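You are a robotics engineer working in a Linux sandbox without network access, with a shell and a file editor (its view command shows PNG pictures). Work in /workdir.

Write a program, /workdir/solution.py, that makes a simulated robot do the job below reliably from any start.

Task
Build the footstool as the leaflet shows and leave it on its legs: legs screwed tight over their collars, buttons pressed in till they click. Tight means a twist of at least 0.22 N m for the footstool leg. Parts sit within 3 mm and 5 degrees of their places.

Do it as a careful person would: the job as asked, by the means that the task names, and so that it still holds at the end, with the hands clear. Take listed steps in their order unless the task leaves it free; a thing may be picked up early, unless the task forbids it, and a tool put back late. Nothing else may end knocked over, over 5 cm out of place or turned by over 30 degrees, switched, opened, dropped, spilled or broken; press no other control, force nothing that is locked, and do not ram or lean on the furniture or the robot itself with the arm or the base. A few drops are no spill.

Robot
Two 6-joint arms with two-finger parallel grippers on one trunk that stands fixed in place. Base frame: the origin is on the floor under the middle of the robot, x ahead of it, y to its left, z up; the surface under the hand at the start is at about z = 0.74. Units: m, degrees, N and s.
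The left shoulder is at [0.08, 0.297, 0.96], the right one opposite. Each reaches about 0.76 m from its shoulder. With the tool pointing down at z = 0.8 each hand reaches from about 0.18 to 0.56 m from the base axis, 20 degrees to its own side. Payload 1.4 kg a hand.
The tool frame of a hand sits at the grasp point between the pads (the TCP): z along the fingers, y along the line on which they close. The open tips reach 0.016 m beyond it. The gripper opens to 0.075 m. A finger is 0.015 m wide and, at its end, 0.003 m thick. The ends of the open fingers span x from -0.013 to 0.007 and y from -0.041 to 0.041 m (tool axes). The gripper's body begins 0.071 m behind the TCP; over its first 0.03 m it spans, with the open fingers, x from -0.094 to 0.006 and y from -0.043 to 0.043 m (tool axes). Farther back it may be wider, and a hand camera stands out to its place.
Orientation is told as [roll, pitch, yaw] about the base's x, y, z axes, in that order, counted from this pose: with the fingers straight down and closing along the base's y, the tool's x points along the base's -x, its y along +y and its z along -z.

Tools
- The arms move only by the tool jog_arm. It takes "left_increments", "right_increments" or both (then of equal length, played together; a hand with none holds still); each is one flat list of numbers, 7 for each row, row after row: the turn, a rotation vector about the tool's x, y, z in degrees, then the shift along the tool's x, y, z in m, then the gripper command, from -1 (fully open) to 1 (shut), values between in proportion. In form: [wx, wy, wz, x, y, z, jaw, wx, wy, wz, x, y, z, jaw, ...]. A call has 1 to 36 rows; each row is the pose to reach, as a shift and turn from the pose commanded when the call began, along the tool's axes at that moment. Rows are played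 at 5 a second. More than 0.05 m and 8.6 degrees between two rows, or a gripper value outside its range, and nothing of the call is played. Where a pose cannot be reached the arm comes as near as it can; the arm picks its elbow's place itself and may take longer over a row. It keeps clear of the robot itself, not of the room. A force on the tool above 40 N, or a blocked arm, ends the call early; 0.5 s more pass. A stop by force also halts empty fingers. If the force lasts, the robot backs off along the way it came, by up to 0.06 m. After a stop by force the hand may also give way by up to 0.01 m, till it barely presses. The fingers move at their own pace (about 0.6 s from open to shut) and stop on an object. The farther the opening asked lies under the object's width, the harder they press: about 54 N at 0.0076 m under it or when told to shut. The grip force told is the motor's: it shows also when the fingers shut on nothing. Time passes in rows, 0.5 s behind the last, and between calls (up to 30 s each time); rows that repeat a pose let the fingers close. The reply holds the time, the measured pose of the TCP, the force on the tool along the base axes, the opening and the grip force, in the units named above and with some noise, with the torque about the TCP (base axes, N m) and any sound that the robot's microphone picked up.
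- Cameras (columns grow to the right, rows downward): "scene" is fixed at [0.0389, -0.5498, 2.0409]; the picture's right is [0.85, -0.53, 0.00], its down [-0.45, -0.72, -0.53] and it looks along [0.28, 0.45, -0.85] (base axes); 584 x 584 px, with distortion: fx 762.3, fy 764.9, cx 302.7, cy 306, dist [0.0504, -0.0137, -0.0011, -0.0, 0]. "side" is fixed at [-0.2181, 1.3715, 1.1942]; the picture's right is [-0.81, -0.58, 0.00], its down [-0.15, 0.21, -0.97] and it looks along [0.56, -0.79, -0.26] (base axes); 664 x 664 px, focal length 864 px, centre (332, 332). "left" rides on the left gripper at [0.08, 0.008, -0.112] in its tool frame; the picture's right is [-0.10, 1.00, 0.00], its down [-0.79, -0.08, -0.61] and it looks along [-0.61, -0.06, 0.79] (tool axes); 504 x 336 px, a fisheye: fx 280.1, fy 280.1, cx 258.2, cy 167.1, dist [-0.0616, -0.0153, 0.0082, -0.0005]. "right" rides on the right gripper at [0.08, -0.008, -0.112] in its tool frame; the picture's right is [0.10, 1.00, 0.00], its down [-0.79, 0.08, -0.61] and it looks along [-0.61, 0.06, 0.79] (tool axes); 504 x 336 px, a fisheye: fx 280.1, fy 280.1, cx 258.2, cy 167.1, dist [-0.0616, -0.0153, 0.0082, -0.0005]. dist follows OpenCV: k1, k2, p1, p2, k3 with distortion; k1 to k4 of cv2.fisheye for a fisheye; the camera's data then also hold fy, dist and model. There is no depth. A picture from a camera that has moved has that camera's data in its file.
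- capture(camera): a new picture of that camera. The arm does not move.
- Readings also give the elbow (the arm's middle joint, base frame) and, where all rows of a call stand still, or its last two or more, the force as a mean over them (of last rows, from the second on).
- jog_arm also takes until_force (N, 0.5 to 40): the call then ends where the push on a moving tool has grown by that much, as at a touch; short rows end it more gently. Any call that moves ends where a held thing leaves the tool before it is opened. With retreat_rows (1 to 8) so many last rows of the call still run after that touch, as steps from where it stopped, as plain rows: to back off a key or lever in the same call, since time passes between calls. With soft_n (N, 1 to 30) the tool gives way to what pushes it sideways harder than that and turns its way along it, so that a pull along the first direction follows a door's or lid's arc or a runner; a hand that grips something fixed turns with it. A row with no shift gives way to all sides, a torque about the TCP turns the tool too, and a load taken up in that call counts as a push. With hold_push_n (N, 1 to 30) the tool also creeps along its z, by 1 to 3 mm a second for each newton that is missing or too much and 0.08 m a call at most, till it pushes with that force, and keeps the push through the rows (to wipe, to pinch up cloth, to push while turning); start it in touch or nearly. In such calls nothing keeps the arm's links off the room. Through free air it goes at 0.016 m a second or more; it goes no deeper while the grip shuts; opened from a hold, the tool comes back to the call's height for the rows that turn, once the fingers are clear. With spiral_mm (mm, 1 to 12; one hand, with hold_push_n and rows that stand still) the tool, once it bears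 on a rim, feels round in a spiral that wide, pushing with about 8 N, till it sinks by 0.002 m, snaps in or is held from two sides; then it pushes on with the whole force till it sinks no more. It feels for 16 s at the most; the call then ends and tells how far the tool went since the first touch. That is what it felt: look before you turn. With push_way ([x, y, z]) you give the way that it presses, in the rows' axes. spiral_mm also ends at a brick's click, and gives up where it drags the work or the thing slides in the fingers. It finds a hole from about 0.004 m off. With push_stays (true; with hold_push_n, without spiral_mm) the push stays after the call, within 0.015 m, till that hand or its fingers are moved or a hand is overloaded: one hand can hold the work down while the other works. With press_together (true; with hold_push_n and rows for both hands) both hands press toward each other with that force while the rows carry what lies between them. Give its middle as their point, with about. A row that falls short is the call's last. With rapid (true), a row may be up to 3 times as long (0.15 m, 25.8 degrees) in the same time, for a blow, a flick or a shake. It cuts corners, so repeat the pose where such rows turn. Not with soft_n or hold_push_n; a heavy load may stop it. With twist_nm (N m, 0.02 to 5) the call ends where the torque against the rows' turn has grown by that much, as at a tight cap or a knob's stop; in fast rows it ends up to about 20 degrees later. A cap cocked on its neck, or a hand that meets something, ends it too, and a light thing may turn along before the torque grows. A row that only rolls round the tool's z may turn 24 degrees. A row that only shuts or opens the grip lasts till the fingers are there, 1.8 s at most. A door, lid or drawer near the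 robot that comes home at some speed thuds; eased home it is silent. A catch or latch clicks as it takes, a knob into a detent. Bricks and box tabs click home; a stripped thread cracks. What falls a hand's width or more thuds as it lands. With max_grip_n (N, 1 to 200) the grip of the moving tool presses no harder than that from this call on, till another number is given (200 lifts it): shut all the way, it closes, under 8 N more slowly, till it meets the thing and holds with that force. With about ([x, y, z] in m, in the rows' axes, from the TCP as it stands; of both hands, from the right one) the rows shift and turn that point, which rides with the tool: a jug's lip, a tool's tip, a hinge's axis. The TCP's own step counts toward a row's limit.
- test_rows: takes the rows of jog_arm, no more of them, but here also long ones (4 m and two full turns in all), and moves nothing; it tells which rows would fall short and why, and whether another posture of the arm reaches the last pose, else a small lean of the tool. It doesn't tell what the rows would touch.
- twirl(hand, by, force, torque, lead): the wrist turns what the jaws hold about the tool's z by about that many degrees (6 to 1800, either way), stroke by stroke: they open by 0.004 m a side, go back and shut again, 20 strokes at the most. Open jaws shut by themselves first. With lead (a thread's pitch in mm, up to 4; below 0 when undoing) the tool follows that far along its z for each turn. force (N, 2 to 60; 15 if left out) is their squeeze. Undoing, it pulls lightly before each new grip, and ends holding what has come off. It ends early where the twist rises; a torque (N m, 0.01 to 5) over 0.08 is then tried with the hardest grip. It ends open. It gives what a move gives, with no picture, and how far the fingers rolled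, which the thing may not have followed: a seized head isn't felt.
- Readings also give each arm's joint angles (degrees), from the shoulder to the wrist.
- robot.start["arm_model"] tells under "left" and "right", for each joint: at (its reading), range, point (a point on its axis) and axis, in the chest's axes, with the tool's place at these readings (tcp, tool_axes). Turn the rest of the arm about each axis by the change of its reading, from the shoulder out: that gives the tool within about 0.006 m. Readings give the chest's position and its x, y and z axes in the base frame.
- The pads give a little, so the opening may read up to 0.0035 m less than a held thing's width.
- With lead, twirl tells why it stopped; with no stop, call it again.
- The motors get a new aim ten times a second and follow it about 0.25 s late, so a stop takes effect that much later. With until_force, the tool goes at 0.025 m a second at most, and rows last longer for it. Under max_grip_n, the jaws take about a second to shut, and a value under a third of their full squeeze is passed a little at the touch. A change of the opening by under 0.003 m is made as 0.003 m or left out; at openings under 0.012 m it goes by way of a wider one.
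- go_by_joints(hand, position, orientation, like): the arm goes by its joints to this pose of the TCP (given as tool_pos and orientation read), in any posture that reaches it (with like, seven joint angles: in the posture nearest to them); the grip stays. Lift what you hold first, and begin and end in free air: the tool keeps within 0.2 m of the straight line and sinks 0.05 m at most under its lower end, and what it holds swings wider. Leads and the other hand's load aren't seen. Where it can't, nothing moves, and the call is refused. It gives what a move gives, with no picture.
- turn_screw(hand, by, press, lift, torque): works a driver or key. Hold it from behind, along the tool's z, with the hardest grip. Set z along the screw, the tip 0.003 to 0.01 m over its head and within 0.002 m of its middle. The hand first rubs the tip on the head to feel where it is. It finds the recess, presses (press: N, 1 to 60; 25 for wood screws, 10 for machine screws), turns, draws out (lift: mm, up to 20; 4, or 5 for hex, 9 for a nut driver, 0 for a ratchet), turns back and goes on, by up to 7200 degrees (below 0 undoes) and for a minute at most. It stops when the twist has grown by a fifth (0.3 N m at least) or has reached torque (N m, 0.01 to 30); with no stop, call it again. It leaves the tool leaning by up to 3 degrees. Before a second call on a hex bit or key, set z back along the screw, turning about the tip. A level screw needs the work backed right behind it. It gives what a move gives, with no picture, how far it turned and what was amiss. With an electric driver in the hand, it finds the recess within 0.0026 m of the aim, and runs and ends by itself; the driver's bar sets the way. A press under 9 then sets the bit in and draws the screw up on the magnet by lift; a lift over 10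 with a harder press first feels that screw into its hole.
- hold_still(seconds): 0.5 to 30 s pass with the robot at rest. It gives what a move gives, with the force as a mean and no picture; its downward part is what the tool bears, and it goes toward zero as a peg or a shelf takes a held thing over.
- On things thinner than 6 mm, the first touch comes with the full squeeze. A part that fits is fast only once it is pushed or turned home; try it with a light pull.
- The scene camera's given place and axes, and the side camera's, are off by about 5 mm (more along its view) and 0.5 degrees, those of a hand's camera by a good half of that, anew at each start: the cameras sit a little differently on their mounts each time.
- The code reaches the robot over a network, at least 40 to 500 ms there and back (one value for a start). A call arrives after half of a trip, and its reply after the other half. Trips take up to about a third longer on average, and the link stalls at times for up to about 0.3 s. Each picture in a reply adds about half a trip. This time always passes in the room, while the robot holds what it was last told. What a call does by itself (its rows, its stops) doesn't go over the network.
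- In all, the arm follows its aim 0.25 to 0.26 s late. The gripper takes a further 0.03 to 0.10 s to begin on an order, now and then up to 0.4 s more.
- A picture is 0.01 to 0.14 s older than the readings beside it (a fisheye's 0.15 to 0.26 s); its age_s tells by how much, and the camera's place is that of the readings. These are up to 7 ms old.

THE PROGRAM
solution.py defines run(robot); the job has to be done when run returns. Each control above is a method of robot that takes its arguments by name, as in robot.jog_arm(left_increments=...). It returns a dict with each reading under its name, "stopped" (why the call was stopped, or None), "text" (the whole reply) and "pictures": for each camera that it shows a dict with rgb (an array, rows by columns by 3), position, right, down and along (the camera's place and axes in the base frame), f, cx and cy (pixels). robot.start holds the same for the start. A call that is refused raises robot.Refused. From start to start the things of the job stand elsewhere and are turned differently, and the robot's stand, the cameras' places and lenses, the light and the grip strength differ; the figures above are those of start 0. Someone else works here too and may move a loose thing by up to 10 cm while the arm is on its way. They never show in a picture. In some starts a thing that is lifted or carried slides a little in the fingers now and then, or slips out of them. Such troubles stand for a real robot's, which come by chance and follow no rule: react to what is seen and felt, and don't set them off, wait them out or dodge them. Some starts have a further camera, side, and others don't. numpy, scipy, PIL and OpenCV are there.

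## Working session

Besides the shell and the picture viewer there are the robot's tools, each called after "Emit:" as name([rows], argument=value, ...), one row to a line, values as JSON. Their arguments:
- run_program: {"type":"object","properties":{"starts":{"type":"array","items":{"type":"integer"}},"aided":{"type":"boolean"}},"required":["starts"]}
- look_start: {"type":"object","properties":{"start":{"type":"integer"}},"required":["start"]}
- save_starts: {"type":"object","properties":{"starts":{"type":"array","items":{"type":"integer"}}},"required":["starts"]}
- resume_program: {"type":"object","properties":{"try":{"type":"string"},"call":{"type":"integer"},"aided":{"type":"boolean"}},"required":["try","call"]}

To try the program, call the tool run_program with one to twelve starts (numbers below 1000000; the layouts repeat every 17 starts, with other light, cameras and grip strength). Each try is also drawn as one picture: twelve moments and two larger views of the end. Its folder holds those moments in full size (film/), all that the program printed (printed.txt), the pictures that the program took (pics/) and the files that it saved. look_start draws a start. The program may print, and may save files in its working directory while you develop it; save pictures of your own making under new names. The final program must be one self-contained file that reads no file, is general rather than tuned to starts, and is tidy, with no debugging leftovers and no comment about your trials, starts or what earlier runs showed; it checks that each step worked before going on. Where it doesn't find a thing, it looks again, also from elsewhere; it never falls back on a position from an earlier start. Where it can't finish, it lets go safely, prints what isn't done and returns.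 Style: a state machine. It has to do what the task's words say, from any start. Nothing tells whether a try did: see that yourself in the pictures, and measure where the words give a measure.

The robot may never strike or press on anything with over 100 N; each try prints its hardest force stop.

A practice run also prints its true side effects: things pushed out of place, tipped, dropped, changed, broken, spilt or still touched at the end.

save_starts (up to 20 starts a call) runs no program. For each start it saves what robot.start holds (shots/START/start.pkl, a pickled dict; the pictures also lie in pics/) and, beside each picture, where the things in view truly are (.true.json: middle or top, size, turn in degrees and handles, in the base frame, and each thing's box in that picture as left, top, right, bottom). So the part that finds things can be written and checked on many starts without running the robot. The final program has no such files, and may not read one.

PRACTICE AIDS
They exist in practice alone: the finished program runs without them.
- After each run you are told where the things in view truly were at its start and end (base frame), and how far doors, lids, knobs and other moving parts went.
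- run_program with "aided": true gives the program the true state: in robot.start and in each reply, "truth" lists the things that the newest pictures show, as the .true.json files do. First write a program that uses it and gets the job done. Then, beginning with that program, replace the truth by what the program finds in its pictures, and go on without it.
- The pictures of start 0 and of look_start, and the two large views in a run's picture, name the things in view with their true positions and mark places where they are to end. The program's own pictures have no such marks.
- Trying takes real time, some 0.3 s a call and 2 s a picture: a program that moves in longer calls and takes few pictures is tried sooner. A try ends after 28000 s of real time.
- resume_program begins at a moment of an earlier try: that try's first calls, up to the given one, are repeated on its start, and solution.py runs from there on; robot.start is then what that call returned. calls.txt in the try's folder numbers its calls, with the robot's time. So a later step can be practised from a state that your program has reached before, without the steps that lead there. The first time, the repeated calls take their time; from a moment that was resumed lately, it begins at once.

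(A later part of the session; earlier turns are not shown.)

```bash
cd /workdir && cat dev/src/10_view.py dev/src/20_belief.py
```

```text
# ---------------------------------------------------------------- pictures

class View:
    """A picture of a hand's fisheye camera, with the posture in which it was taken."""

    def __init__(self, picture, arm):
        self.rgb = np.asarray(picture["rgb"])[..., :3].astype(np.float32)
        self.focal = np.array([picture["f"], picture.get("fy", picture["f"])], float)
        self.centre = np.array([picture["cx"], picture["cy"]], float)
        self.bulge = np.r_[np.array(picture["dist"], float)[3::-1], 1.0]
        self.arm = arm
        self.posture = (arm.q.copy(), arm.slack.copy(), arm.load_torques())
        self.opening = arm.opening
        self.smooth = cv2.GaussianBlur(self.rgb, (0, 0), 0.7)
        self.locate()
        self.mask_gripper(3 if arm.errors.values[Errors.MOUNT].any() else 12)
        level = np.log(self.smooth + 4)
        grey = level[cv2.erode(self.gripper, disc(25)) > 0]
        grey = grey[grey[:, 1] >= np.median(grey[:, 1])]
        arm.greys.append(np.median(grey - grey[:, 1:2], 0))
        self.colours = colour_maps(level, np.median(arm.greys[-12:], 0))

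    def locate(self):
        self.pose, self.effects = self.arm.errors.camera(*self.posture)

    def mask_gripper(self, margin):
        mask = np.zeros(self.rgb.shape[:2], np.uint8)
        to_camera = inv(self.arm.errors.mount())
        for finger, corners in GRIPPER_PATCHES:
            points = on_gripper(self.arm.side, self.opening, finger, corners, 0.008, closed=True)
            cv2.fillPoly(mask, [np.round(self.lens(carry(to_camera, points))).astype(np.int32)], 1)
        self.gripper = cv2.dilate(mask, disc(2 * margin + 1))

    def free(self, pixels, margin=3):
        """Whether these pixels are in the picture and not behind the gripper."""
        return self.inside(pixels, margin) & (sample(self.gripper, pixels, cv2.INTER_NEAREST) == 0)

    def lens(self, P):
        """Pixels of points given in the camera's frame."""
        r = np.hypot(P[..., 0], P[..., 1]) + 1e-12
        angle = np.minimum(np.arctan2(r, P[..., 2]), 1.5)
        scale = angle * np.polyval(self.bulge, angle ** 2) / r
        return P[..., :2] * scale[..., None] * self.focal + self.centre

    def project(self, P):
        return self.lens((np.asarray(P) - self.pose[:3, 3]) @ self.pose[:3, :3])

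    def slopes(self, P, origin):
        """Pixels of points, and how they move under a twist of the points about an origin."""
        U = self.project(P[:, None] + 1e-6 * np.eye(4, 3, -1))
        G = (U[:, 1:] - U[:, :1]).transpose(0, 2, 1) / 1e-6
        return U[:, 0], np.concatenate([G, cross((P - origin)[:, None], G)], -1)

    def rays(self, pixels):
        d = (np.asarray(pixels, float) - self.centre) / self.focal
        r = norm(d) + 1e-12
        angle = r
        for _ in range(8):
            angle = r / np.polyval(self.bulge, angle ** 2)
        rays = np.concatenate([d * (np.sin(angle) / r)[..., None], np.cos(angle)[..., None]], -1)
        return rays @ self.pose[:3, :3].T

    def on_level(self, pixels, z):
        rays = self.rays(pixels)
        reach = (z - self.pose[2, 3]) / np.minimum(rays[..., 2], -1e-3)
        return self.pose[:3, 3] + rays * reach[..., None]

    def inside(self, pixels, margin=3):
        rows, columns = self.rgb.shape[:2]
        u, v = pixels[..., 0], pixels[..., 1]
        return ((u > margin) & (u < columns - 1 - margin) & (v > margin) & (v < rows - 1 - margin)
                & (norm((pixels - self.centre) / self.focal) < 0.93 - margin / self.focal[0]))


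def sample(image, pixels, method=cv2.INTER_LINEAR):
    shape = pixels.shape[:-1]
    if not pixels.size:
        return np.zeros(shape + image.shape[2:], image.dtype)
    where = pixels.reshape(-1, shape[-1] if shape else 1, 2).astype(np.float32)
    return cv2.remap(image, where, None, method, borderMode=cv2.BORDER_REPLICATE).reshape(shape + image.shape[2:])


def ramp(value, zero, one):
    return np.clip((value - zero) / (one - zero), 0, 1)


def colour_maps(level, grey):
    """How much each pixel looks like each of the parts' materials, from 0 to 1."""
    r, g, b = (level - grey).transpose(2, 0, 1)
    green = 2 * g - r - b
    warm = np.maximum(ramp(r - b, 0.03, 0.23) * ramp(r - g, -0.2, -0.1), ramp(level[..., 0], 5.42, 5.52))
    return {"warm": warm,
            "walnut": warm * ramp(green, 0.04, -0.02),
            "wood": warm * ramp(green, -0.06, 0.02) * ramp(green, 0.42, 0.3),
            "brass": warm * ramp(green, 0.15, 0.28) * ramp(green, 0.75, 0.6),
            "yellow": warm * ramp(green, 0.35, 0.6)}


def disc(size):
    return cv2.getStructuringElement(cv2.MORPH_ELLIPSE, (size, size))


def patches(mask, least, most):
    """The connected patches of a mask that keep off its rim: window, own mask, area."""
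    count, labels, stats, _ = cv2.connectedComponentsWithStats(mask.astype(np.uint8))
    for i in range(1, count):
        x, y, w, h, area = stats[i]
        if (least <= area <= most and x >= 4 and y >= 4
                and x + w <= mask.shape[1] - 4 and y + h <= mask.shape[0] - 4):
            window = np.s_[y - 4:y + h + 4, x - 4:x + w + 4]
            yield window, (labels[window] == i).astype(np.uint8), area


def centroid(window, weights):
    v, u = np.mgrid[window]
    return np.array([np.sum(weights * u), np.sum(weights * v)]) / weights.sum()


def dark_dots(rgb):
    """Middles of small dark spots in warm-coloured surfaces: the holes of the parts."""
    red = cv2.GaussianBlur(rgb[..., 0], (0, 0), 0.5)
    depth = 1 - (red + 4) / (cv2.morphologyEx(red, cv2.MORPH_CLOSE, disc(17)) + 4)
    found = []
    for window, own, area in patches(depth > 0.3, 4, 260):
        h, w = np.array(own.shape) - 8
        if max(w, h) > 3 * min(w, h) or area < 0.5 * w * h or depth[window][own > 0].max() < 0.42:
            continue
        near = cv2.dilate(own, np.ones((3, 3)))
        ring = cv2.dilate(own, disc(7)) > near
        r, _, b = rgb[window][ring].T
        if np.percentile((r - b) / (r + b + 8), 10) > 0.03 and np.mean(depth[window][ring] > 0.3) < 0.05:
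            found.append(centroid(window, np.clip(depth[window] - 0.15, 0, 0.5) * near))
    return np.array(found).reshape(-1, 2)


def yellow_ovals(rgb):
    """Middles of whole yellow ovals: the heads of the buttons."""
    r, g, b = cv2.GaussianBlur(rgb, (0, 0), 0.7).transpose(2, 0, 1)
    mask = ((g - b - 0.5 * np.abs(r - g)) / (g + 10) > 0.3) & (g > 40)
    found = []
    for window, own, _ in patches(mask, 60, 3000):
        outline = max(cv2.findContours(own, cv2.RETR_EXTERNAL, cv2.CHAIN_APPROX_NONE)[0], key=len)
        width, length = cv2.fitEllipse(outline)[1]
        if abs(cv2.contourArea(outline) / (np.pi * width * length / 4 + 1e-9) - 1) < 0.04:
            found.append(centroid(window, own))
    return np.array(found).reshape(-1, 2)


# ---------------------------------------------------------------- joint estimate

class Belief:
    """A Kalman filter over items (arm errors, landmarks, parts) that can each be corrected."""

    def __init__(self):
        self.index = {}
        self.P = np.zeros((0, 0))

    def forget(self, item, spread):
        """Enter an item, or make it uncertain again and unrelated to the others."""
        spread = np.asarray(spread, float)
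        if item not in self.index:
            self.index[item] = np.arange(len(spread)) + len(self.P)
            self.P = np.pad(self.P, (0, len(spread)))
        i = self.index[item]
        self.P[i, :] = self.P[:, i] = 0
        self.P[i, i] = spread ** 2

    def drop(self, items):
        for item in items:
            del self.index[item]
        kept = np.concatenate(list(self.index.values()))
        self.P = self.P[np.ix_(kept, kept)]
        self.index = {item: np.searchsorted(kept, i) for item, i in self.index.items()}

    def blur(self, item, spread):
        i = self.index[item]
        self.P[i, i] += np.square(spread)

    def fade(self, item, part, kept, spread):
        i = self.index[item][part]
        self.P[i, :] *= kept[:, None]
        self.P[:, i] *= kept
        self.P[i, i] += (1 - kept ** 2) * spread ** 2

    def effects(self, pieces):
        H = np.zeros((len(pieces[0][1]), len(self.P)))
        for item, matrix in pieces:
            H[:, self.index[item]] += matrix
        return H

    def update(self, H, misfit):
        """Take in measurements whose noise has been scaled to one."""
        HP = H @ self.P
        gain = np.linalg.solve(HP @ H.T + np.eye(len(H)), HP).T
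        step = gain @ misfit
        self.P = self.P - gain @ HP
        self.P = (self.P + self.P.T) / 2
        for item, i in self.index.items():
            item.correct(step[i])

    def enter_posture(self, view):
        """What no model of the arm explains holds only near the posture where it was seen."""
        errors, q = view.arm.errors, view.posture[0]
        way = np.abs(q - errors.last_seen)
        kept = 0.97 * np.exp(-way / (6 * DEG) - norm(way) / (40 * DEG))
        self.fade(errors, Errors.STRAY, kept, Errors.SPREAD[Errors.STRAY])
        errors.values[Errors.STRAY] *= kept
        errors.last_seen = q


class Landmark:
    """A hole or a button's head, as a point."""

    LEVELS = {"dot": (TABLE + 0.018, 0.018), "oval": (TABLE + 0.0185, 0.003)}

    def __init__(self, kind, place):
        self.kind, self.place, self.sightings = kind, place, 0

    def correct(self, step):
        self.place = self.place + step


def best_pairing(expected, S, found, allowed, credit):
    """The set of (expected, found) pairs that is most likely taken together."""
    count = len(expected)
    own = np.arange(count)

    def merits(mean, cov):
        blocks = cov.reshape(count, 2, count, 2)[own, :, own]
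        d = found[None] - mean.reshape(-1, 1, 2)
        distance = np.einsum("lfi,lij,lfj->lf", d, np.linalg.inv(blocks), d)
        merit = (credit - np.log(np.linalg.det(blocks)) / 2)[:, None] - distance / 2
        return np.where(allowed & (distance < 14), merit, -np.inf)

    first = merits(expected.ravel(), S)
    best, best_total, tried = [], 0.0, set()
    for flat in np.argsort(-first, axis=None)[:60]:
        pair = np.unravel_index(flat, first.shape)
        if pair in tried or not np.isfinite(first[pair]):
            continue
        mean, cov, merit, pairs, total = expected.ravel(), S, first, [], 0.0
        while merit[pair] > 0 or not pairs:
            pairs.append(pair)
            total += merit[pair]
            i = slice(2 * pair[0], 2 * pair[0] + 2)
            gain = cov[:, i] @ np.linalg.inv(cov[i, i] + 1e-3 * np.eye(2))
            mean, cov = mean + gain @ (found[pair[1]] - mean[i]), cov - gain @ cov[i]
            merit = merits(mean, cov)
            merit[[a for a, _ in pairs]] = merit[:, [b for _, b in pairs]] = -np.inf
            pair = np.unravel_index(merit.argmax(), merit.shape)
        tried.update(pairs)
        if total > best_total:
            best, best_total = pairs, total
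    return best


def robust_step(J, misfit, noise, prior, offset, scale):
    """Least squares that discounts misfits beyond the scale. Gives the step and the weights."""
    step = np.zeros(J.shape[1])
    for _ in range(4):
        weights = 1 / (noise ** 2 * (1 + ((misfit - J @ step) / scale) ** 2) ** 2)
        step = np.linalg.solve(J.T @ (J * weights[:, None]) + prior, J.T @ (weights * misfit) - prior @ offset)
    return step, weights


def find_mount(arm, views):
    """Find how the camera sits on the hand from the fingers' outline, which all its views share."""
    def steepness(view):
        level = np.log(view.rgb + 10)
        return np.hypot(cv2.Sobel(level, -1, 1, 0), cv2.Sobel(level, -1, 0, 1)).mean(2)

    outline = np.median([steepness(view) for view in views], 0)
    lines = [on_gripper(arm.side, OPEN, finger, corners, 0.002) for finger, corners in FINGER_LINES]
    points = np.vstack([(line[1:] + line[:-1]) / 2 for line in lines])
    along = np.vstack([np.diff(line, axis=0) for line in lines])
    errors, view = arm.errors, views[0]
    prior = np.diag(Errors.SPREAD[Errors.MOUNT] ** -2)
    for reach in (16, 12, 8, 5, 3, 2, 2):
        view.pose = errors.mount()
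        pixels, G = view.slopes(points, view.pose[:3, 3])
        across = unit(np.einsum("nij,nj->ni", G[:, :, :3], along))[:, ::-1] * [1, -1]
        offsets = np.arange(-reach, reach + 0.01, 0.1)
        profile = sample(outline, pixels[:, None] + across[:, None] * offsets[:, None], cv2.INTER_CUBIC)
        misfit = offsets[(profile * np.exp(-(offsets / reach) ** 2 / 4.5)).argmax(1)]
        errors.values[Errors.MOUNT] += robust_step(-np.einsum("ni,nij->nj", across, G), misfit, 1.5, prior,
                                                   errors.values[Errors.MOUNT], reach / 1.5)[0]
    if np.median(np.abs(misfit)) < 0.6:
        errors.spread[Errors.MOUNT] = [0.5 * MM] * 3 + [0.15 * DEG] * 3
    else:
        errors.values[Errors.MOUNT] = 0
    for view in views:
        view.locate()
        view.mask_gripper(3)


def calibrate(belief, views):
    """Find the arms' errors from the holes and buttons that the views have in common."""
    marks, noise = [], 0.7

    def expect(view, some):
        pixels, G = view.slopes(np.array([m.place for m in some]), view.pose[:3, 3])
        return pixels, np.vstack([belief.effects([(view.arm.errors, -g @ view.effects), (m, g[:, :3])])
                                  for m, g in zip(some, G)])

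    def take_in(view, some, seen):
        if some:
            pixels, H = expect(view, some)
            belief.update(H / noise, (seen - pixels).ravel() / noise)
            view.locate()
            for mark in some:
                mark.sightings += 1

    for view in views:
        belief.enter_posture(view)
        view.locate()
        dots = dark_dots(view.rgb)
        ovals = [o for o in yellow_ovals(view.rgb) if np.all(norm(dots - o) > 6)]
        found = np.vstack([dots, *ovals])
        kinds = np.array(["dot"] * len(dots) + ["oval"] * len(ovals))
        places = view.on_level(found, TABLE + 0.018)
        keep = (view.free(found) & (norm(places - view.pose[:3, 3]) < 0.62)
                & (places[:, 0] < 0.8) & (places[:, 0] > 0.12))
        found, kinds = found[keep], kinds[keep]
        shown = [m for m in marks if view.inside(view.project(m.place), -25)]
        pairs = []
        if shown and len(found):
            pixels, H = expect(view, shown)
            pairs = best_pairing(pixels, H @ belief.P @ H.T + noise ** 2 * np.eye(len(H)), found,
                                 np.array([m.kind for m in shown])[:, None] == kinds,
                                 np.array([7.0 if m.sightings > 1 else 5.5 for m in shown]))
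            if len(pairs) < 3:
                pairs = []
            take_in(view, [shown[a] for a, _ in pairs], found[[b for _, b in pairs]])
        if pairs or len(marks) < 8:
            fresh = sorted(set(range(len(found))) - {b for _, b in pairs})
            new = [Landmark(kinds[b], view.on_level(found[b], Landmark.LEVELS[kinds[b]][0]))
                   for b in fresh]
            for mark in new:
                belief.forget(mark, [0.2, 0.2, Landmark.LEVELS[mark.kind][1]])
            take_in(view, new, found[fresh])
            marks += new
        view.paired = len(pairs)  # DEV
    for view in views:
        view.locate()
    belief.drop(marks)
    return [mark for mark in marks if mark.sightings > 1]
```

```bash
cd /workdir && cat dev/src/25_trace.py dev/src/30_world.py
```

```text
# ---------------------------------------------------------------- fitting a part's outline to a picture

def hidden(eye, P, bodies, margin):
    """Whether points lie behind any of these bodies, each a shape with its pose."""
    behind = np.zeros(len(P), bool)
    sight = unit(P - eye)
    for shape, T in bodies:
        near = ~behind & (norm(cross(T[:3, 3] - eye, sight)) < shape.radius + margin)
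        if near.any():
            back = inv(T)
            own_eye, points = carry(back, eye), carry(back, P[near])
            behind[near] = np.any([solid.hides(own_eye, points, margin) for solid in shape.solids], 0)
    return behind


class Trace:
    """The outline that a shape should show at a pose, and how it must move to match the picture."""

    NOISE = 0.55

    def __init__(self, view, shape, T, others):
        self.view, self.shape, self.start, self.others = view, shape, T, others
        self.twist, self.swell = np.zeros(6), 0.0
        self.match = self.foreign = 0.0
        self.draw()

    def draw(self):
        """Work out the visible outline at the pose reached so far."""
        view, T = self.view, moved(self.start, self.twist)
        eye = view.pose[:3, 3]
        P, out, contour = self.shape.outline(carry(inv(T), eye))
        own = ~hidden(carry(inv(T), eye), P, [(self.shape, np.eye(4))] * (self.shape is FRAME), -0.2 * MM)
        world = carry(T, P)
        shown = own & view.free(view.project(world))
        shown[shown] = ~hidden(eye, world[shown], self.others, 1.5 * MM)
        self.share = (shown & contour).sum() / max(1, (own & contour).sum())
        self.points, self.out, self.contour = P[shown], out[shown], contour[shown]
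        holes = self.shape.holes[~hidden(eye, carry(T, self.shape.holes), self.others, 4 * MM)]
        self.holes = holes[unit(eye - carry(T, holes)) @ T[:3, 2] > 0.3]

    def linear(self):
        """Pixels of the outline, the way across it there, and how far a twist moves it that way."""
        T = moved(self.start, self.twist)
        P, out = carry(T, self.points), self.out @ T[:3, :3].T
        pixels, G = self.view.slopes(P, T[:3, 3])
        along = np.einsum("nij,nj->ni", G[:, :, :3], cross(out, P - self.view.pose[:3, 3]))
        across = unit(along)[:, ::-1] * [1, -1]
        across *= np.sign(np.einsum("ni,nij,nj->n", across, G[:, :, :3], out))[:, None]
        return pixels, across, np.einsum("ni,nij->nj", across, G), G.mean(0)

    def slide(self, spread):
        """Shift the whole outline to where the part's colour fills it best."""
        pixels, across, _, G = self.linear()
        S = G @ spread @ G.T + np.eye(2)
        reach = min(45.0, 3.5 * np.sqrt(np.linalg.eigvalsh(S)[1]))
        some = np.flatnonzero(self.contour)[::1 + self.contour.sum() // 50]
        shifts = grid(*[np.linspace(-reach, reach, 2 * int(reach / 1.5) + 1)] * 2, [0])[:, :2]
        colours = self.view.colours
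        image = (colours["warm"] + colours[self.shape.colour]) / 2
        inner, outer = (sample(image, shifts[:, None] + pixels[some] + k * across[some]) for k in (-2, 2))
        merit = (inner - outer).mean(1) - 0.012 * np.einsum("ni,ij,nj->n", shifts, np.linalg.inv(S), shifts)
        self.twist = spread @ G.T @ np.linalg.solve(S, shifts[merit.argmax()])

    def edges(self, pixels, across, reach):
        """How far across the outline the likeliest edge lies at each point, and how clear it is."""
        offsets = np.arange(-reach - 1.5, reach + 1.51, 0.5)
        spots = pixels[:, None] + across[:, None] * offsets[:, None]
        rgb = sample(self.view.smooth, spots, cv2.INTER_CUBIC)
        change = (rgb[:, 3:] - rgb[:, :-3]) / 1.5
        cooling = np.maximum(0, change @ [-0.6, -0.4, 0.85]) * self.contour[:, None]
        strength = norm(change) / 1.7 + 2 * cooling
        offsets = offsets[1:-4] + 0.75
        before, here, after = strength[:, :-2], strength[:, 1:-1], strength[:, 2:]
        clear = np.minimum(here / (rgb[:, 2:-3].mean(2) + 25), 0.25) / 0.25
        if reach > 3:
            warm = sample(self.view.colours["warm"], spots)
            clear = clear * (0.5 + 0.5 * (warm[:, :-5] - warm[:, 5:]))
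        clear = clear * (here >= before) * (here > after) * self.view.free(spots[:, 2:-3], 1)
        best = np.arange(len(pixels)), (clear * np.exp(-(offsets / reach) ** 2)).argmax(1)
        between = (after - before)[best] / (2 * here - before - after + 1e-6)[best].clip(1e-6) / 4
        return offsets[best[1]] + np.clip(between, -0.25, 0.25), ramp(clear[best], 0.08, 0.4)

    def hole_misfits(self):
        """For the holes that show as dark spots: how a twist moves them, and how far off they are."""
        T, radius = moved(self.start, self.twist), self.shape.hole_radius
        patch = grid(*[np.linspace(-2.2, 2.2, 23) * radius] * 2, [0])
        rows, misfits = [np.zeros((0, 6))], [np.zeros(0)]
        for hole in self.holes:
            spots = self.view.project(carry(T, hole + patch))
            if self.view.free(spots).all():
                red = sample(self.view.smooth, spots)[:, 0] + 4
                dark = np.clip(0.72 - red / np.median(red), 0, 0.3)
                if dark.sum() > 3 and dark[norm(patch) > 2.1 * radius].sum() < 0.03 * dark.sum():
                    pixels, G = self.view.slopes(carry(T, [hole, hole + dark @ patch / dark.sum()]), T[:3, 3])
                    rows.append(G[0])
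                    misfits.append(pixels[1] - pixels[0])
        return np.vstack(rows), np.concatenate(misfits)

    def fit(self, spread):
        """Fit the pose, which is known beforehand to within this covariance. Tells if it matches."""
        if self.contour.sum() < 8:
            return False
        self.slide(spread)
        prior = np.linalg.inv(np.pad(spread + 1e-9 * np.eye(6), (0, 1)) + np.diag([0] * 6 + [0.2 ** 2]))
        for reach in (8, 5, 3, 2, 1.5) if self.shape.radius > 0.03 else (4, 3, 2, 1.5):
            if reach > 2:
                self.draw()
            if self.contour.sum() < 8:
                return False
            pixels, across, J, _ = self.linear()
            misfit, clear = self.edges(pixels + across * (self.swell * self.contour)[:, None], across, reach)
            crowding = np.sum(norm(pixels[:, None] - pixels) < 3, 1)
            trust = clear * np.where(self.contour, 1, 0.4 * (reach < 3)) / crowding + 1e-9
            J, noise, count = np.c_[J, self.contour], self.NOISE / np.sqrt(trust), len(pixels)
            if reach < 3:
                rows, more = self.hole_misfits()
                J, misfit = np.vstack([J, np.pad(rows, ((0, 0), (0, 1)))]), np.r_[misfit, more]
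                noise = np.r_[noise * (3 if self.shape is PAD else 1), np.full(len(more), 0.25)]
            step, weights = robust_step(J, misfit, noise * max(1, reach / 2), prior,
                                        np.r_[self.twist, self.swell], reach * 0.7)
            self.twist, self.swell = self.twist + step[:6], self.swell + step[6]
        self.left = (misfit - J @ step)[:count]
        inside = sample(self.view.colours["warm"], pixels - 2.5 * across)[self.contour] > 0.4
        self.match = np.mean(inside & ((np.abs(self.left) < 1) & (clear > 0.1))[self.contour])
        self.foreign = 1 - inside.mean()
        self.summarise(J, weights, misfit - J @ step)
        return self.match > 0.55 and self.foreign < 0.2

    def summarise(self, J, weights, left):
        """Boil the fit down to six measurements of the twist, each with a noise of one."""
        info = J.T @ (J * weights[:, None])
        pull = J.T @ (weights * (left + J @ np.r_[self.twist, self.swell]))
        share = info[:6, 6] / (info[6, 6] + 0.2 ** -2)
        info, pull = info[:6, :6] - np.outer(share, info[6, :6]), pull[:6] - share * pull[6]
        blur = 0.12 * norm(self.start[:3, 3] - self.view.pose[:3, 3]) / self.view.focal[0] + 0.08 * MM
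        floor = np.repeat([blur, blur / self.shape.radius], 3)
        strengths, ways = np.linalg.eigh(info * np.outer(floor, floor))
        strengths = np.maximum(strengths, 1e-9)
        gain = np.sqrt(strengths / (1 + strengths))
        self.rows = gain[:, None] * ways.T / floor
        self.misfit = gain * (ways.T @ (pull * floor)) / strengths


# ---------------------------------------------------------------- what is known of the table

RESTING = np.r_[4 * MM, 4 * MM, 0.25 * MM, 0.12 * DEG, 0.12 * DEG, 3 * DEG]


class World:
    """The parts, where they are believed to be, and how sure that is."""

    def __init__(self, arms):
        self.arms, self.parts, self.belief = arms, [], Belief()
        self.fixtures = [(PLATFORM, np.eye(4))]
        for arm in arms:
            self.belief.forget(arm.errors, arm.errors.spread)

    def add(self, shape, T, spread=RESTING):
        part = Part(shape, T)
        self.parts.append(part)
        self.belief.forget(part, spread)
        return part

    def bodies(self, *but):
        return [(part.shape, part.pose) for part in self.parts if part not in but]

    def family(self, item):
        """The parts that a hand or a part bears, and those that they bear."""
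        borne = [part for part in self.parts if part.bearer is item]
        return borne + [more for part in borne for more in self.family(part)]

    def put(self, part, bearer, T, spread):
        """From now on the part is at this pose, give or take, and goes along with its bearer."""
        part.bearer = bearer
        part.local = inv(part.base()) @ T
        self.belief.forget(part, spread)

    def effects(self, item, point):
        """How the values of the belief move a part or a hand, as a twist about a point."""
        if item is None:
            return []
        if isinstance(item, Arm):
            camera, effects = item.errors.camera(item.q, item.slack, item.load_torques())
            effects[:, Errors.MOUNT] = 0
            return [(item.errors, lever(point - camera[:3, 3]) @ effects)]
        own = lever(point - item.place) @ np.kron(np.eye(2), item.base()[:3, :3])
        return [(item, own)] + self.effects(item.bearer, point)

    def seen_from(self, view, part):
        own = (view.arm.errors, -lever(part.place - view.pose[:3, 3]) @ view.effects)
        return self.belief.effects([own] + self.effects(part, part.place))

    def observe(self, view):
        """Correct the belief by a picture. Gives the trace of each part that it shows."""
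        self.belief.enter_posture(view)
        seen = {}
        view.traces = {}  # DEV
        for part in sorted(self.parts, key=lambda part: ORDER.index(part.shape)):
            view.locate()
            if norm(part.place - view.pose[:3, 3]) > 0.55 + part.shape.radius:
                continue
            trace = Trace(view, part.shape, part.pose, self.bodies(part))
            if trace.share < (0.08 if part.shape.radius > 0.1 else 0.3):
                continue
            H = self.seen_from(view, part)
            spread = H @ self.belief.P @ H.T
            view.traces[part] = trace  # DEV
            trace.ok = False  # DEV
            if trace.fit(2 * spread):
                S = trace.rows @ spread @ trace.rows.T + np.eye(6)
                trace.surprise = trace.misfit @ np.linalg.solve(S, trace.misfit)
                if trace.surprise < 60:
                    self.belief.update(trace.rows @ H, trace.misfit)
                    seen[part] = trace
                    trace.ok = True  # DEV
        view.locate()
        return seen


ORDER = (FRAME, RACK, SLAT, PAD, LEG, BUTTON, COLLAR)
```

```bash
cd /workdir && cat dev/src/40_arm.py dev/src/50_plan.py
```

```text
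# ---------------------------------------------------------------- moving an arm

STIFFNESS = np.array([80.0, 80.0, 80.0, 10.0, 10.0, 10.0])
FRICTION = np.array([0.25, 1.1, 1.0, 0.62, 0.58, 0.64]) * DEG
SAG = np.array([0, 0, -0.2, 0.05, 0, 0.1]) * DEG
NIP = np.array([0, 0, -0.009])


class Arm:
    """One arm. Postures are true joint angles; the aims sent allow for errors, friction and load."""

    def __init__(self, robot, side):
        self.robot, self.side = robot, side
        self.read(robot.start)
        self.aim, self.jaw = self.q.copy(), OPEN
        self.in_step = True
        self.slack, self.way = np.zeros(6), np.zeros(6)
        self.sag, self.friction = SAG.copy(), FRICTION.copy()
        self.burden, self.burden_at = np.zeros(3), NIP
        self.held = None
        self.greys = []
        picture = robot.start["pictures"].get(side) or robot.capture(camera=side)["pictures"][side]
        u, _, vt = np.linalg.svd(np.array([picture["right"], picture["down"], picture["along"]]).T)
        self.errors = Errors(side, inv(forward(side, self.q)) @ pose(picture["position"], u @ vt))

    def read(self, reply):
        side, sign = self.side, SIDE[self.side]
        j = reply[side + "_joint angles"]
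        q = np.array([-sign * j[0], j[1], j[3] - 90, j[4] - 90, sign * (j[5] - 90), sign * j[6]]) * DEG
        told = pose(reply[side + "_tool_pos"],
                    Rotation.from_euler("xyz", reply[side + "_orientation"], degrees=True).as_matrix())
        weights = np.repeat([5.0, 0.75], 3)
        A = jacobian(side, q) * weights[:, None]
        self.q = q + np.linalg.solve(A.T @ A + np.eye(6), A.T @ (gap(forward(side, q), told) * weights))
        self.opening = reply[side + "_grip_width"]
        self.force = np.array(reply[side + "_contact_force"])
        self.torque = np.array(reply[side + "_ft_torque"])
        self.reply = reply

    def load_torques(self, q=None):
        """What the outer force that the hand is meant to bear puts on the joints."""
        q = self.q if q is None else q
        if not self.burden.any():
            return np.zeros(6)
        q = q + self.errors.values[Errors.ZERO]
        return self.burden @ jacobian(self.side, q, carry(forward(self.side, q), self.burden_at))[:3]

    @property
    def posture(self):
        return self.errors.joints(self.q, self.slack, self.load_torques())

    @property
    def pose(self):
        return self.hand_at(self.posture)

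    def hand_at(self, posture):
        return self.errors.stand() @ forward(self.side, posture)

    def reach(self, T):
        return inverse(self.side, inv(self.errors.stand()) @ T)

    def room(self, posture):
        return joint_room(posture - self.errors.values[Errors.ZERO])

    def look(self):
        return View(self.robot.capture(camera=self.side)["pictures"][self.side], self)

    def send(self, aims, jaws, **options):
        """Play joint aims as rows, split where they are too far apart."""
        rows, last, length = [], self.aim, 3 if options.get("rapid") else 1
        for aim, jaw in zip(aims, jaws):
            step = gap(forward(self.side, last), forward(self.side, aim))
            count = int(max(norm(step[:3]) / 0.047, norm(step[3:]) / (8 * DEG)) / length) + 1
            rows += [(q, jaw) for q in np.linspace(last, aim, count + 1)[1:]]
            last = aim
        while rows:
            back, numbers = inv(forward(self.side, self.aim)), []
            while rows and len(numbers) < 36 * 7:
                self.aim, self.jaw = rows.pop(0)
                step = back @ forward(self.side, self.aim)
                numbers += [*(rotvec(step[:3, :3]) * TOOL_AXES / DEG), *(step[:3, 3] * TOOL_AXES),
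                            np.clip(1 - 2 * self.jaw / OPEN, -1, 1)]
            self.read(self.robot.jog_arm(**{self.side + "_increments": [float(v) for v in numbers]}, **options))
            if self.reply["stopped"] or "out of reach" in self.reply["text"]:
                print("STOP", [l for l in self.reply["text"].split("\n") if not l.startswith(("left_", "right_", "chest"))], self.q / DEG, self.aim / DEG, self.force)  # DEV
                self.lose_step()
                raise Trouble(f"the {self.side} arm was stopped: {self.reply['stopped'] or 'out of reach'}")

    def lose_step(self):
        self.aim, self.in_step = self.q + self.sag, False

    def regain_step(self):
        """After a call that ended at an aim of the robot's own choosing, set a known one."""
        if not self.in_step:
            aim = np.clip(self.q + self.sag, JOINT_LOW + DEG, JOINT_HIGH - DEG)
            T = forward(self.side, aim)
            self.read(self.robot.go_by_joints(
                hand=self.side, position=T[:3, 3].tolist(), like=self.reply[self.side + "_joint angles"],
                orientation=Rotation.from_matrix(T[:3, :3]).as_euler("xyz", degrees=True).tolist()))
            self.aim, self.in_step = aim, True

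    def follow(self, postures, rest=2, jaw=None, burden=None, free=True, **options):
        """Go through postures, a row each. In free air, learn how far each joint trails its aim."""
        jaws = np.broadcast_to(self.jaw if jaw is None else jaw, len(postures))
        burdens = np.linspace(self.burden, self.burden if burden is None else burden, len(postures) + 1)
        start = last = self.q
        aims, way = [], np.zeros(6)
        idle = self.aim + self.load_torques() / STIFFNESS - self.q - self.sag
        idle = np.clip(idle, -0.8 * self.friction, 0.8 * self.friction)
        for posture, self.burden in zip(postures, burdens[1:]):
            load = self.load_torques(posture - self.errors.values[Errors.ZERO])
            q = self.errors.readings(posture, self.slack, load)
            moving = np.abs(q - last) > 0.03 * DEG
            way, last = np.where(moving, np.sign(q - last), way), np.where(moving, q, last)
            aims.append(q + self.sag + np.where(way, way * self.friction, idle) - load / STIFFNESS)
        self.send(aims + aims[-1:] * rest, [*jaws] + [jaws[-1]] * rest, **options)
        went = self.q - start
        far = np.abs(last - start) > 0.5 * DEG
        self.slack = np.where(far, way, np.clip(self.slack + went / (0.1 * DEG), -1, 1))
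        if free and rest:
            short = np.clip(last - self.q, -DEG, DEG) * np.abs(way)
            turned = (way * self.way < 0) & ~far
            share = np.where(turned, 0.4, 0.1)
            self.friction = np.clip(self.friction + share * short * way, 0.4 * FRICTION, 1.6 * FRICTION)
            self.sag = np.clip(self.sag + (0.95 - share) * short, -3 * DEG, 3 * DEG)
        self.way = np.where(way != 0, way, self.way)

    def line(self, start, end, step):
        way = gap(start, end)
        count = int(max(norm(way[:3]), 0.2 * norm(way[3:])) / step) + 1
        postures = self.reach(np.array([moved(start, way * (i + 1) / count) for i in range(count)]))
        if self.room(postures).min() < 0:
            raise Trouble(f"the {self.side} arm cannot reach {np.round(end[:3, 3], 3)}")
        return postures

    def glide(self, T, step=0.012, **options):
        self.follow(self.line(self.pose, T, step), **options)

    def miss(self, T, point=NIP):
        return carry(T, point) - carry(self.pose, point)

    def settle(self, T, within=2.5 * MM, point=NIP):
        for _ in range(3):
            if norm(self.miss(T, point)) > within:
                self.glide(T)

    def wrist_turn(self, point, way):
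        """The turn of the wrist's joints that shifts a point of the hand this way, seen from above."""
        posture = self.posture
        J = jacobian(self.side, posture, carry(forward(self.side, posture), point))[:2] * [0, 0, 0, 1, 1, 0]
        return way[..., :2] @ np.linalg.solve(J @ J.T + 0.03 ** 2 * np.eye(2), J)

    def nudge(self, point, goal, within=0.4 * MM):
        """Bring a point of the hand over a goal by the wrist alone, whose joints move most finely."""
        for _ in range(5):
            way = goal - carry(self.pose, point)
            print("  nudge", way / MM)  # DEV
            if norm(way[:2]) < within:
                break
            self.follow([self.posture + self.wrist_turn(point, 0.85 * way)])

    def grip(self, opening, **options):
        """Move the fingers alone."""
        self.send([self.aim], [opening], **options)

    def swing(self, *postures, pace=1.0, **options):
        """Go by the joints through these postures, starting and ending gently."""
        corners = [self.posture, *postures]
        path = np.vstack([np.linspace(a, b, 12) for a, b in zip(corners, corners[1:])])
        T = forward(self.side, path)
        turns = norm(rotvec(T[1:, :3, :3] @ T[:-1, :3, :3].transpose(0, 2, 1)))
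        rows = np.max([norm(np.diff(T[:, :3, 3], axis=0)) / 0.04, turns / (6.8 * DEG),
                       np.abs(np.diff(path, axis=0)).max(1) / (12 * DEG)], 0)
        rows = np.r_[0, np.cumsum(rows / pace + 1e-9)]
        count = int(rows[-1]) + 2
        steps = np.minimum(1, np.minimum(np.arange(count) + 1.2, np.arange(count)[::-1] + 0.8) / 2)
        at = np.cumsum(steps) / steps.sum() * rows[-1]
        self.follow(np.array([np.interp(at, rows, joint) for joint in path.T]).T, **options)


# ---------------------------------------------------------------- keeping clear

# Balls that fill the robot's parts, in mm: x, y, z, radius. A finger's y counts from its inner face.
FINGER_BALLS = np.array([
    [-5.5, 1.7, -14.4, 1.7], [0, 1.7, -14.4, 1.7], [5.5, 1.7, -14.4, 1.7], [-5, 2.5, -4, 2.5], [3, 2.5, -4, 2.5],
    [11, 2.5, -4, 2.5], [-4, 3.3, 5, 3.3], [7, 3.3, 5, 3.3], [18, 3.3, 5, 3.3], [-3, 4.5, 16, 4.5],
    [11, 4.5, 16, 4.5], [25, 4.5, 16, 4.5], [0, 7, 29, 7], [15, 7, 29, 7], [30, 7, 29, 7],
    [3, 10, 44, 10], [21, 10, 44, 10], [40, 10, 46, 10], [4, 13, 61, 13], [27, 13, 62, 13],
    [50, 13, 63, 13], [70, 10, 66, 10], [87, 7, 69, 7]]) * MM
HAND_BALLS = np.vstack([
    np.c_[grid([8, 44, 80], [-30, 0, 30], [86]), np.full(9, 17)],
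    [[44, 0, 120, 38], [44, 0, 166, 42], [-5, 0, 128, 12], [-28, 0, 126, 10], [-50, 0, 124, 10],
     [-70, 0, 122, 12], [-87, 8, 120, 19], [-87, -8, 120, 19]]]) * MM
LINK_BALLS = (
    (1, np.array([[0, 0, z, 50] for z in (70, 135, 200, 264)]) * MM),
    (2, np.array([[x, 0, 60, 42] for x in (20, 65, 110, 155, 200, 245)]) * MM),
    (3, np.array([[62, 0, -74, 40], [40, 0, -30, 35]]) * MM))
PLATFORM = Shape("platform", None, [block([-0.3, 0.135], both(0.43), [0.7, 0.895])], [np.zeros((0, 10))])
FAR = 0.06


def arm_balls(arm, postures, opening):
    """Middles of the balls that fill the arm, for each posture, and their radii; fingers first."""
    T, places, _, links = chain(arm.side, postures)
    finger = FINGER_BALLS + [0, opening / 2, 0, 0]
    groups = [(T[:, :3, :3], T[:, :3, 3], np.vstack([finger, finger * [1, -1, 1, 1], HAND_BALLS]))]
    groups += [(links[:, j], places[:, j], balls) for j, balls in LINK_BALLS]
    middles = [balls[:, :3] @ R.transpose(0, 2, 1) + p[:, None] for R, p, balls in groups]
    return carry(arm.errors.stand(), np.hstack(middles)), np.concatenate([g[2][:, 3] for g in groups])


def room_around(middles, radii, bodies):
    """For each set of balls, how near it comes to any of the bodies; FAR at most."""
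    room = np.full(middles.shape[:2], FAR)
    radii = np.broadcast_to(radii, room.shape)
    low, high = middles.min(1) - radii.max() - FAR, middles.max(1) + radii.max() + FAR
    for shape, T in bodies:
        corners = carry(T, shape.corners)
        least, most = corners.min(0), corners.max(0)
        sets = np.flatnonzero(np.all((low < most) & (high > least), 1))
        if len(sets):
            apart = np.maximum(least - middles[sets], middles[sets] - most).max(-1) - radii[sets]
            i, j = np.nonzero(apart < room[sets])
            i = sets[i]
            room[i, j] = np.minimum(room[i, j], shape.distance(carry(inv(T), middles[i, j])) - radii[i, j])
    return room.min(1)


class Space:
    """The room that one arm has, with everything else standing still."""

    def __init__(self, world, arm, but=()):
        self.arm = arm
        self.bodies = world.bodies(*but, *world.family(arm)) + world.fixtures
        other = next(a for a in world.arms if a is not arm)
        middles, self.other_radii = arm_balls(other, other.posture[None], other.opening)
        self.other = middles[0]
        self.load = np.vstack([np.zeros((0, 3))] + [carry(inv(arm.pose) @ part.pose, part.shape.skin)
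                                                    for part in world.family(arm)])

    def room(self, postures, opening, load=True):
        """How near the arm, and what it carries, comes to anything in each posture."""
        reached = self.arm.room(postures) > 1.5 * DEG
        room = np.full(len(postures), -1.0)
        if reached.any():
            middles, radii = arm_balls(self.arm, postures[reached], opening)
            if load and len(self.load):
                T = self.arm.hand_at(postures[reached])
                middles = np.hstack([middles, self.load @ T[:, :3, :3].transpose(0, 2, 1) + T[:, None, :3, 3]])
                radii = np.r_[radii, np.zeros(len(self.load))]
            apart = cdist(middles.reshape(-1, 3), self.other) - self.other_radii - 0.015
            apart = np.minimum(apart.min(1).reshape(middles.shape[:2]), middles[..., 2] - TABLE)
            room[reached] = np.minimum(room_around(middles, radii, self.bodies), (apart - radii).min(1))
        return room

    def passable(self, a, b, opening, ends):
        """Whether the way by the joints keeps its distance; less is asked near the route's ends."""
        postures = np.linspace(a, b, int(np.abs(b - a) @ [0.5, 0.4, 0.3, 0.2, 0.15, 0.1] / 0.02) + 3)
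        places = forward(self.arm.side, postures)[:, :3, 3]
        asked = np.min([np.minimum(0.022, room - 3 * MM + 0.15 * norm(places - place))
                        for place, room in ends], 0)
        return np.all(self.room(postures, opening) >= asked)

    def route(self, goal, opening):
        """Postures that lead to the goal without touching anything."""
        arm, start = self.arm, self.arm.posture
        zero = arm.errors.values[Errors.ZERO]
        start = np.clip(start, JOINT_LOW + zero + 2 * DEG, JOINT_HIGH + zero - 2 * DEG)
        pair = np.array([start, goal])
        if arm.room(goal) <= 1.5 * DEG:
            raise Trouble(f"the {arm.side} arm cannot reach its goal")
        ends = list(zip(forward(arm.side, pair)[:, :3, 3], self.room(pair, opening)))
        if self.passable(start, goal, opening, ends):
            return [goal]
        dice = np.random.default_rng(0)
        nodes = start + dice.choice([0, 0, 0.25, 0.5, 0.75, 1, 1], (500, 1)) * (goal - start)
        nodes += dice.uniform(0.1, 1, (500, 1)) * dice.normal([0, -12, -15, 0, 0, 0], [20, 20, 20, 25, 10, 20], (500, 6)) * DEG
        nodes = np.vstack([pair, nodes[self.room(nodes, opening) > 0.026][:120]])
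        places = forward(arm.side, nodes)[:, :3, 3] * [1, 1, 1.6]
        lengths = cdist(places, places) + 0.12 * cdist(nodes, nodes) + 0.03
        tested = set()
        for _ in range(500):
            before = dijkstra(lengths, indices=0, return_predecessors=True)[1]
            way = [1]
            while way[0] > 0:
                way.insert(0, before[way[0]])
            if way[0] < 0:
                break
            for a, b in zip(way, way[1:]):
                if (a, b) not in tested and not self.passable(nodes[a], nodes[b], opening, ends):
                    lengths[a, b] = lengths[b, a] = 0
                    break
                tested.add((a, b))
            else:
                return list(nodes[way[1:]])
        raise Trouble(f"the {arm.side} arm finds no free way")
```

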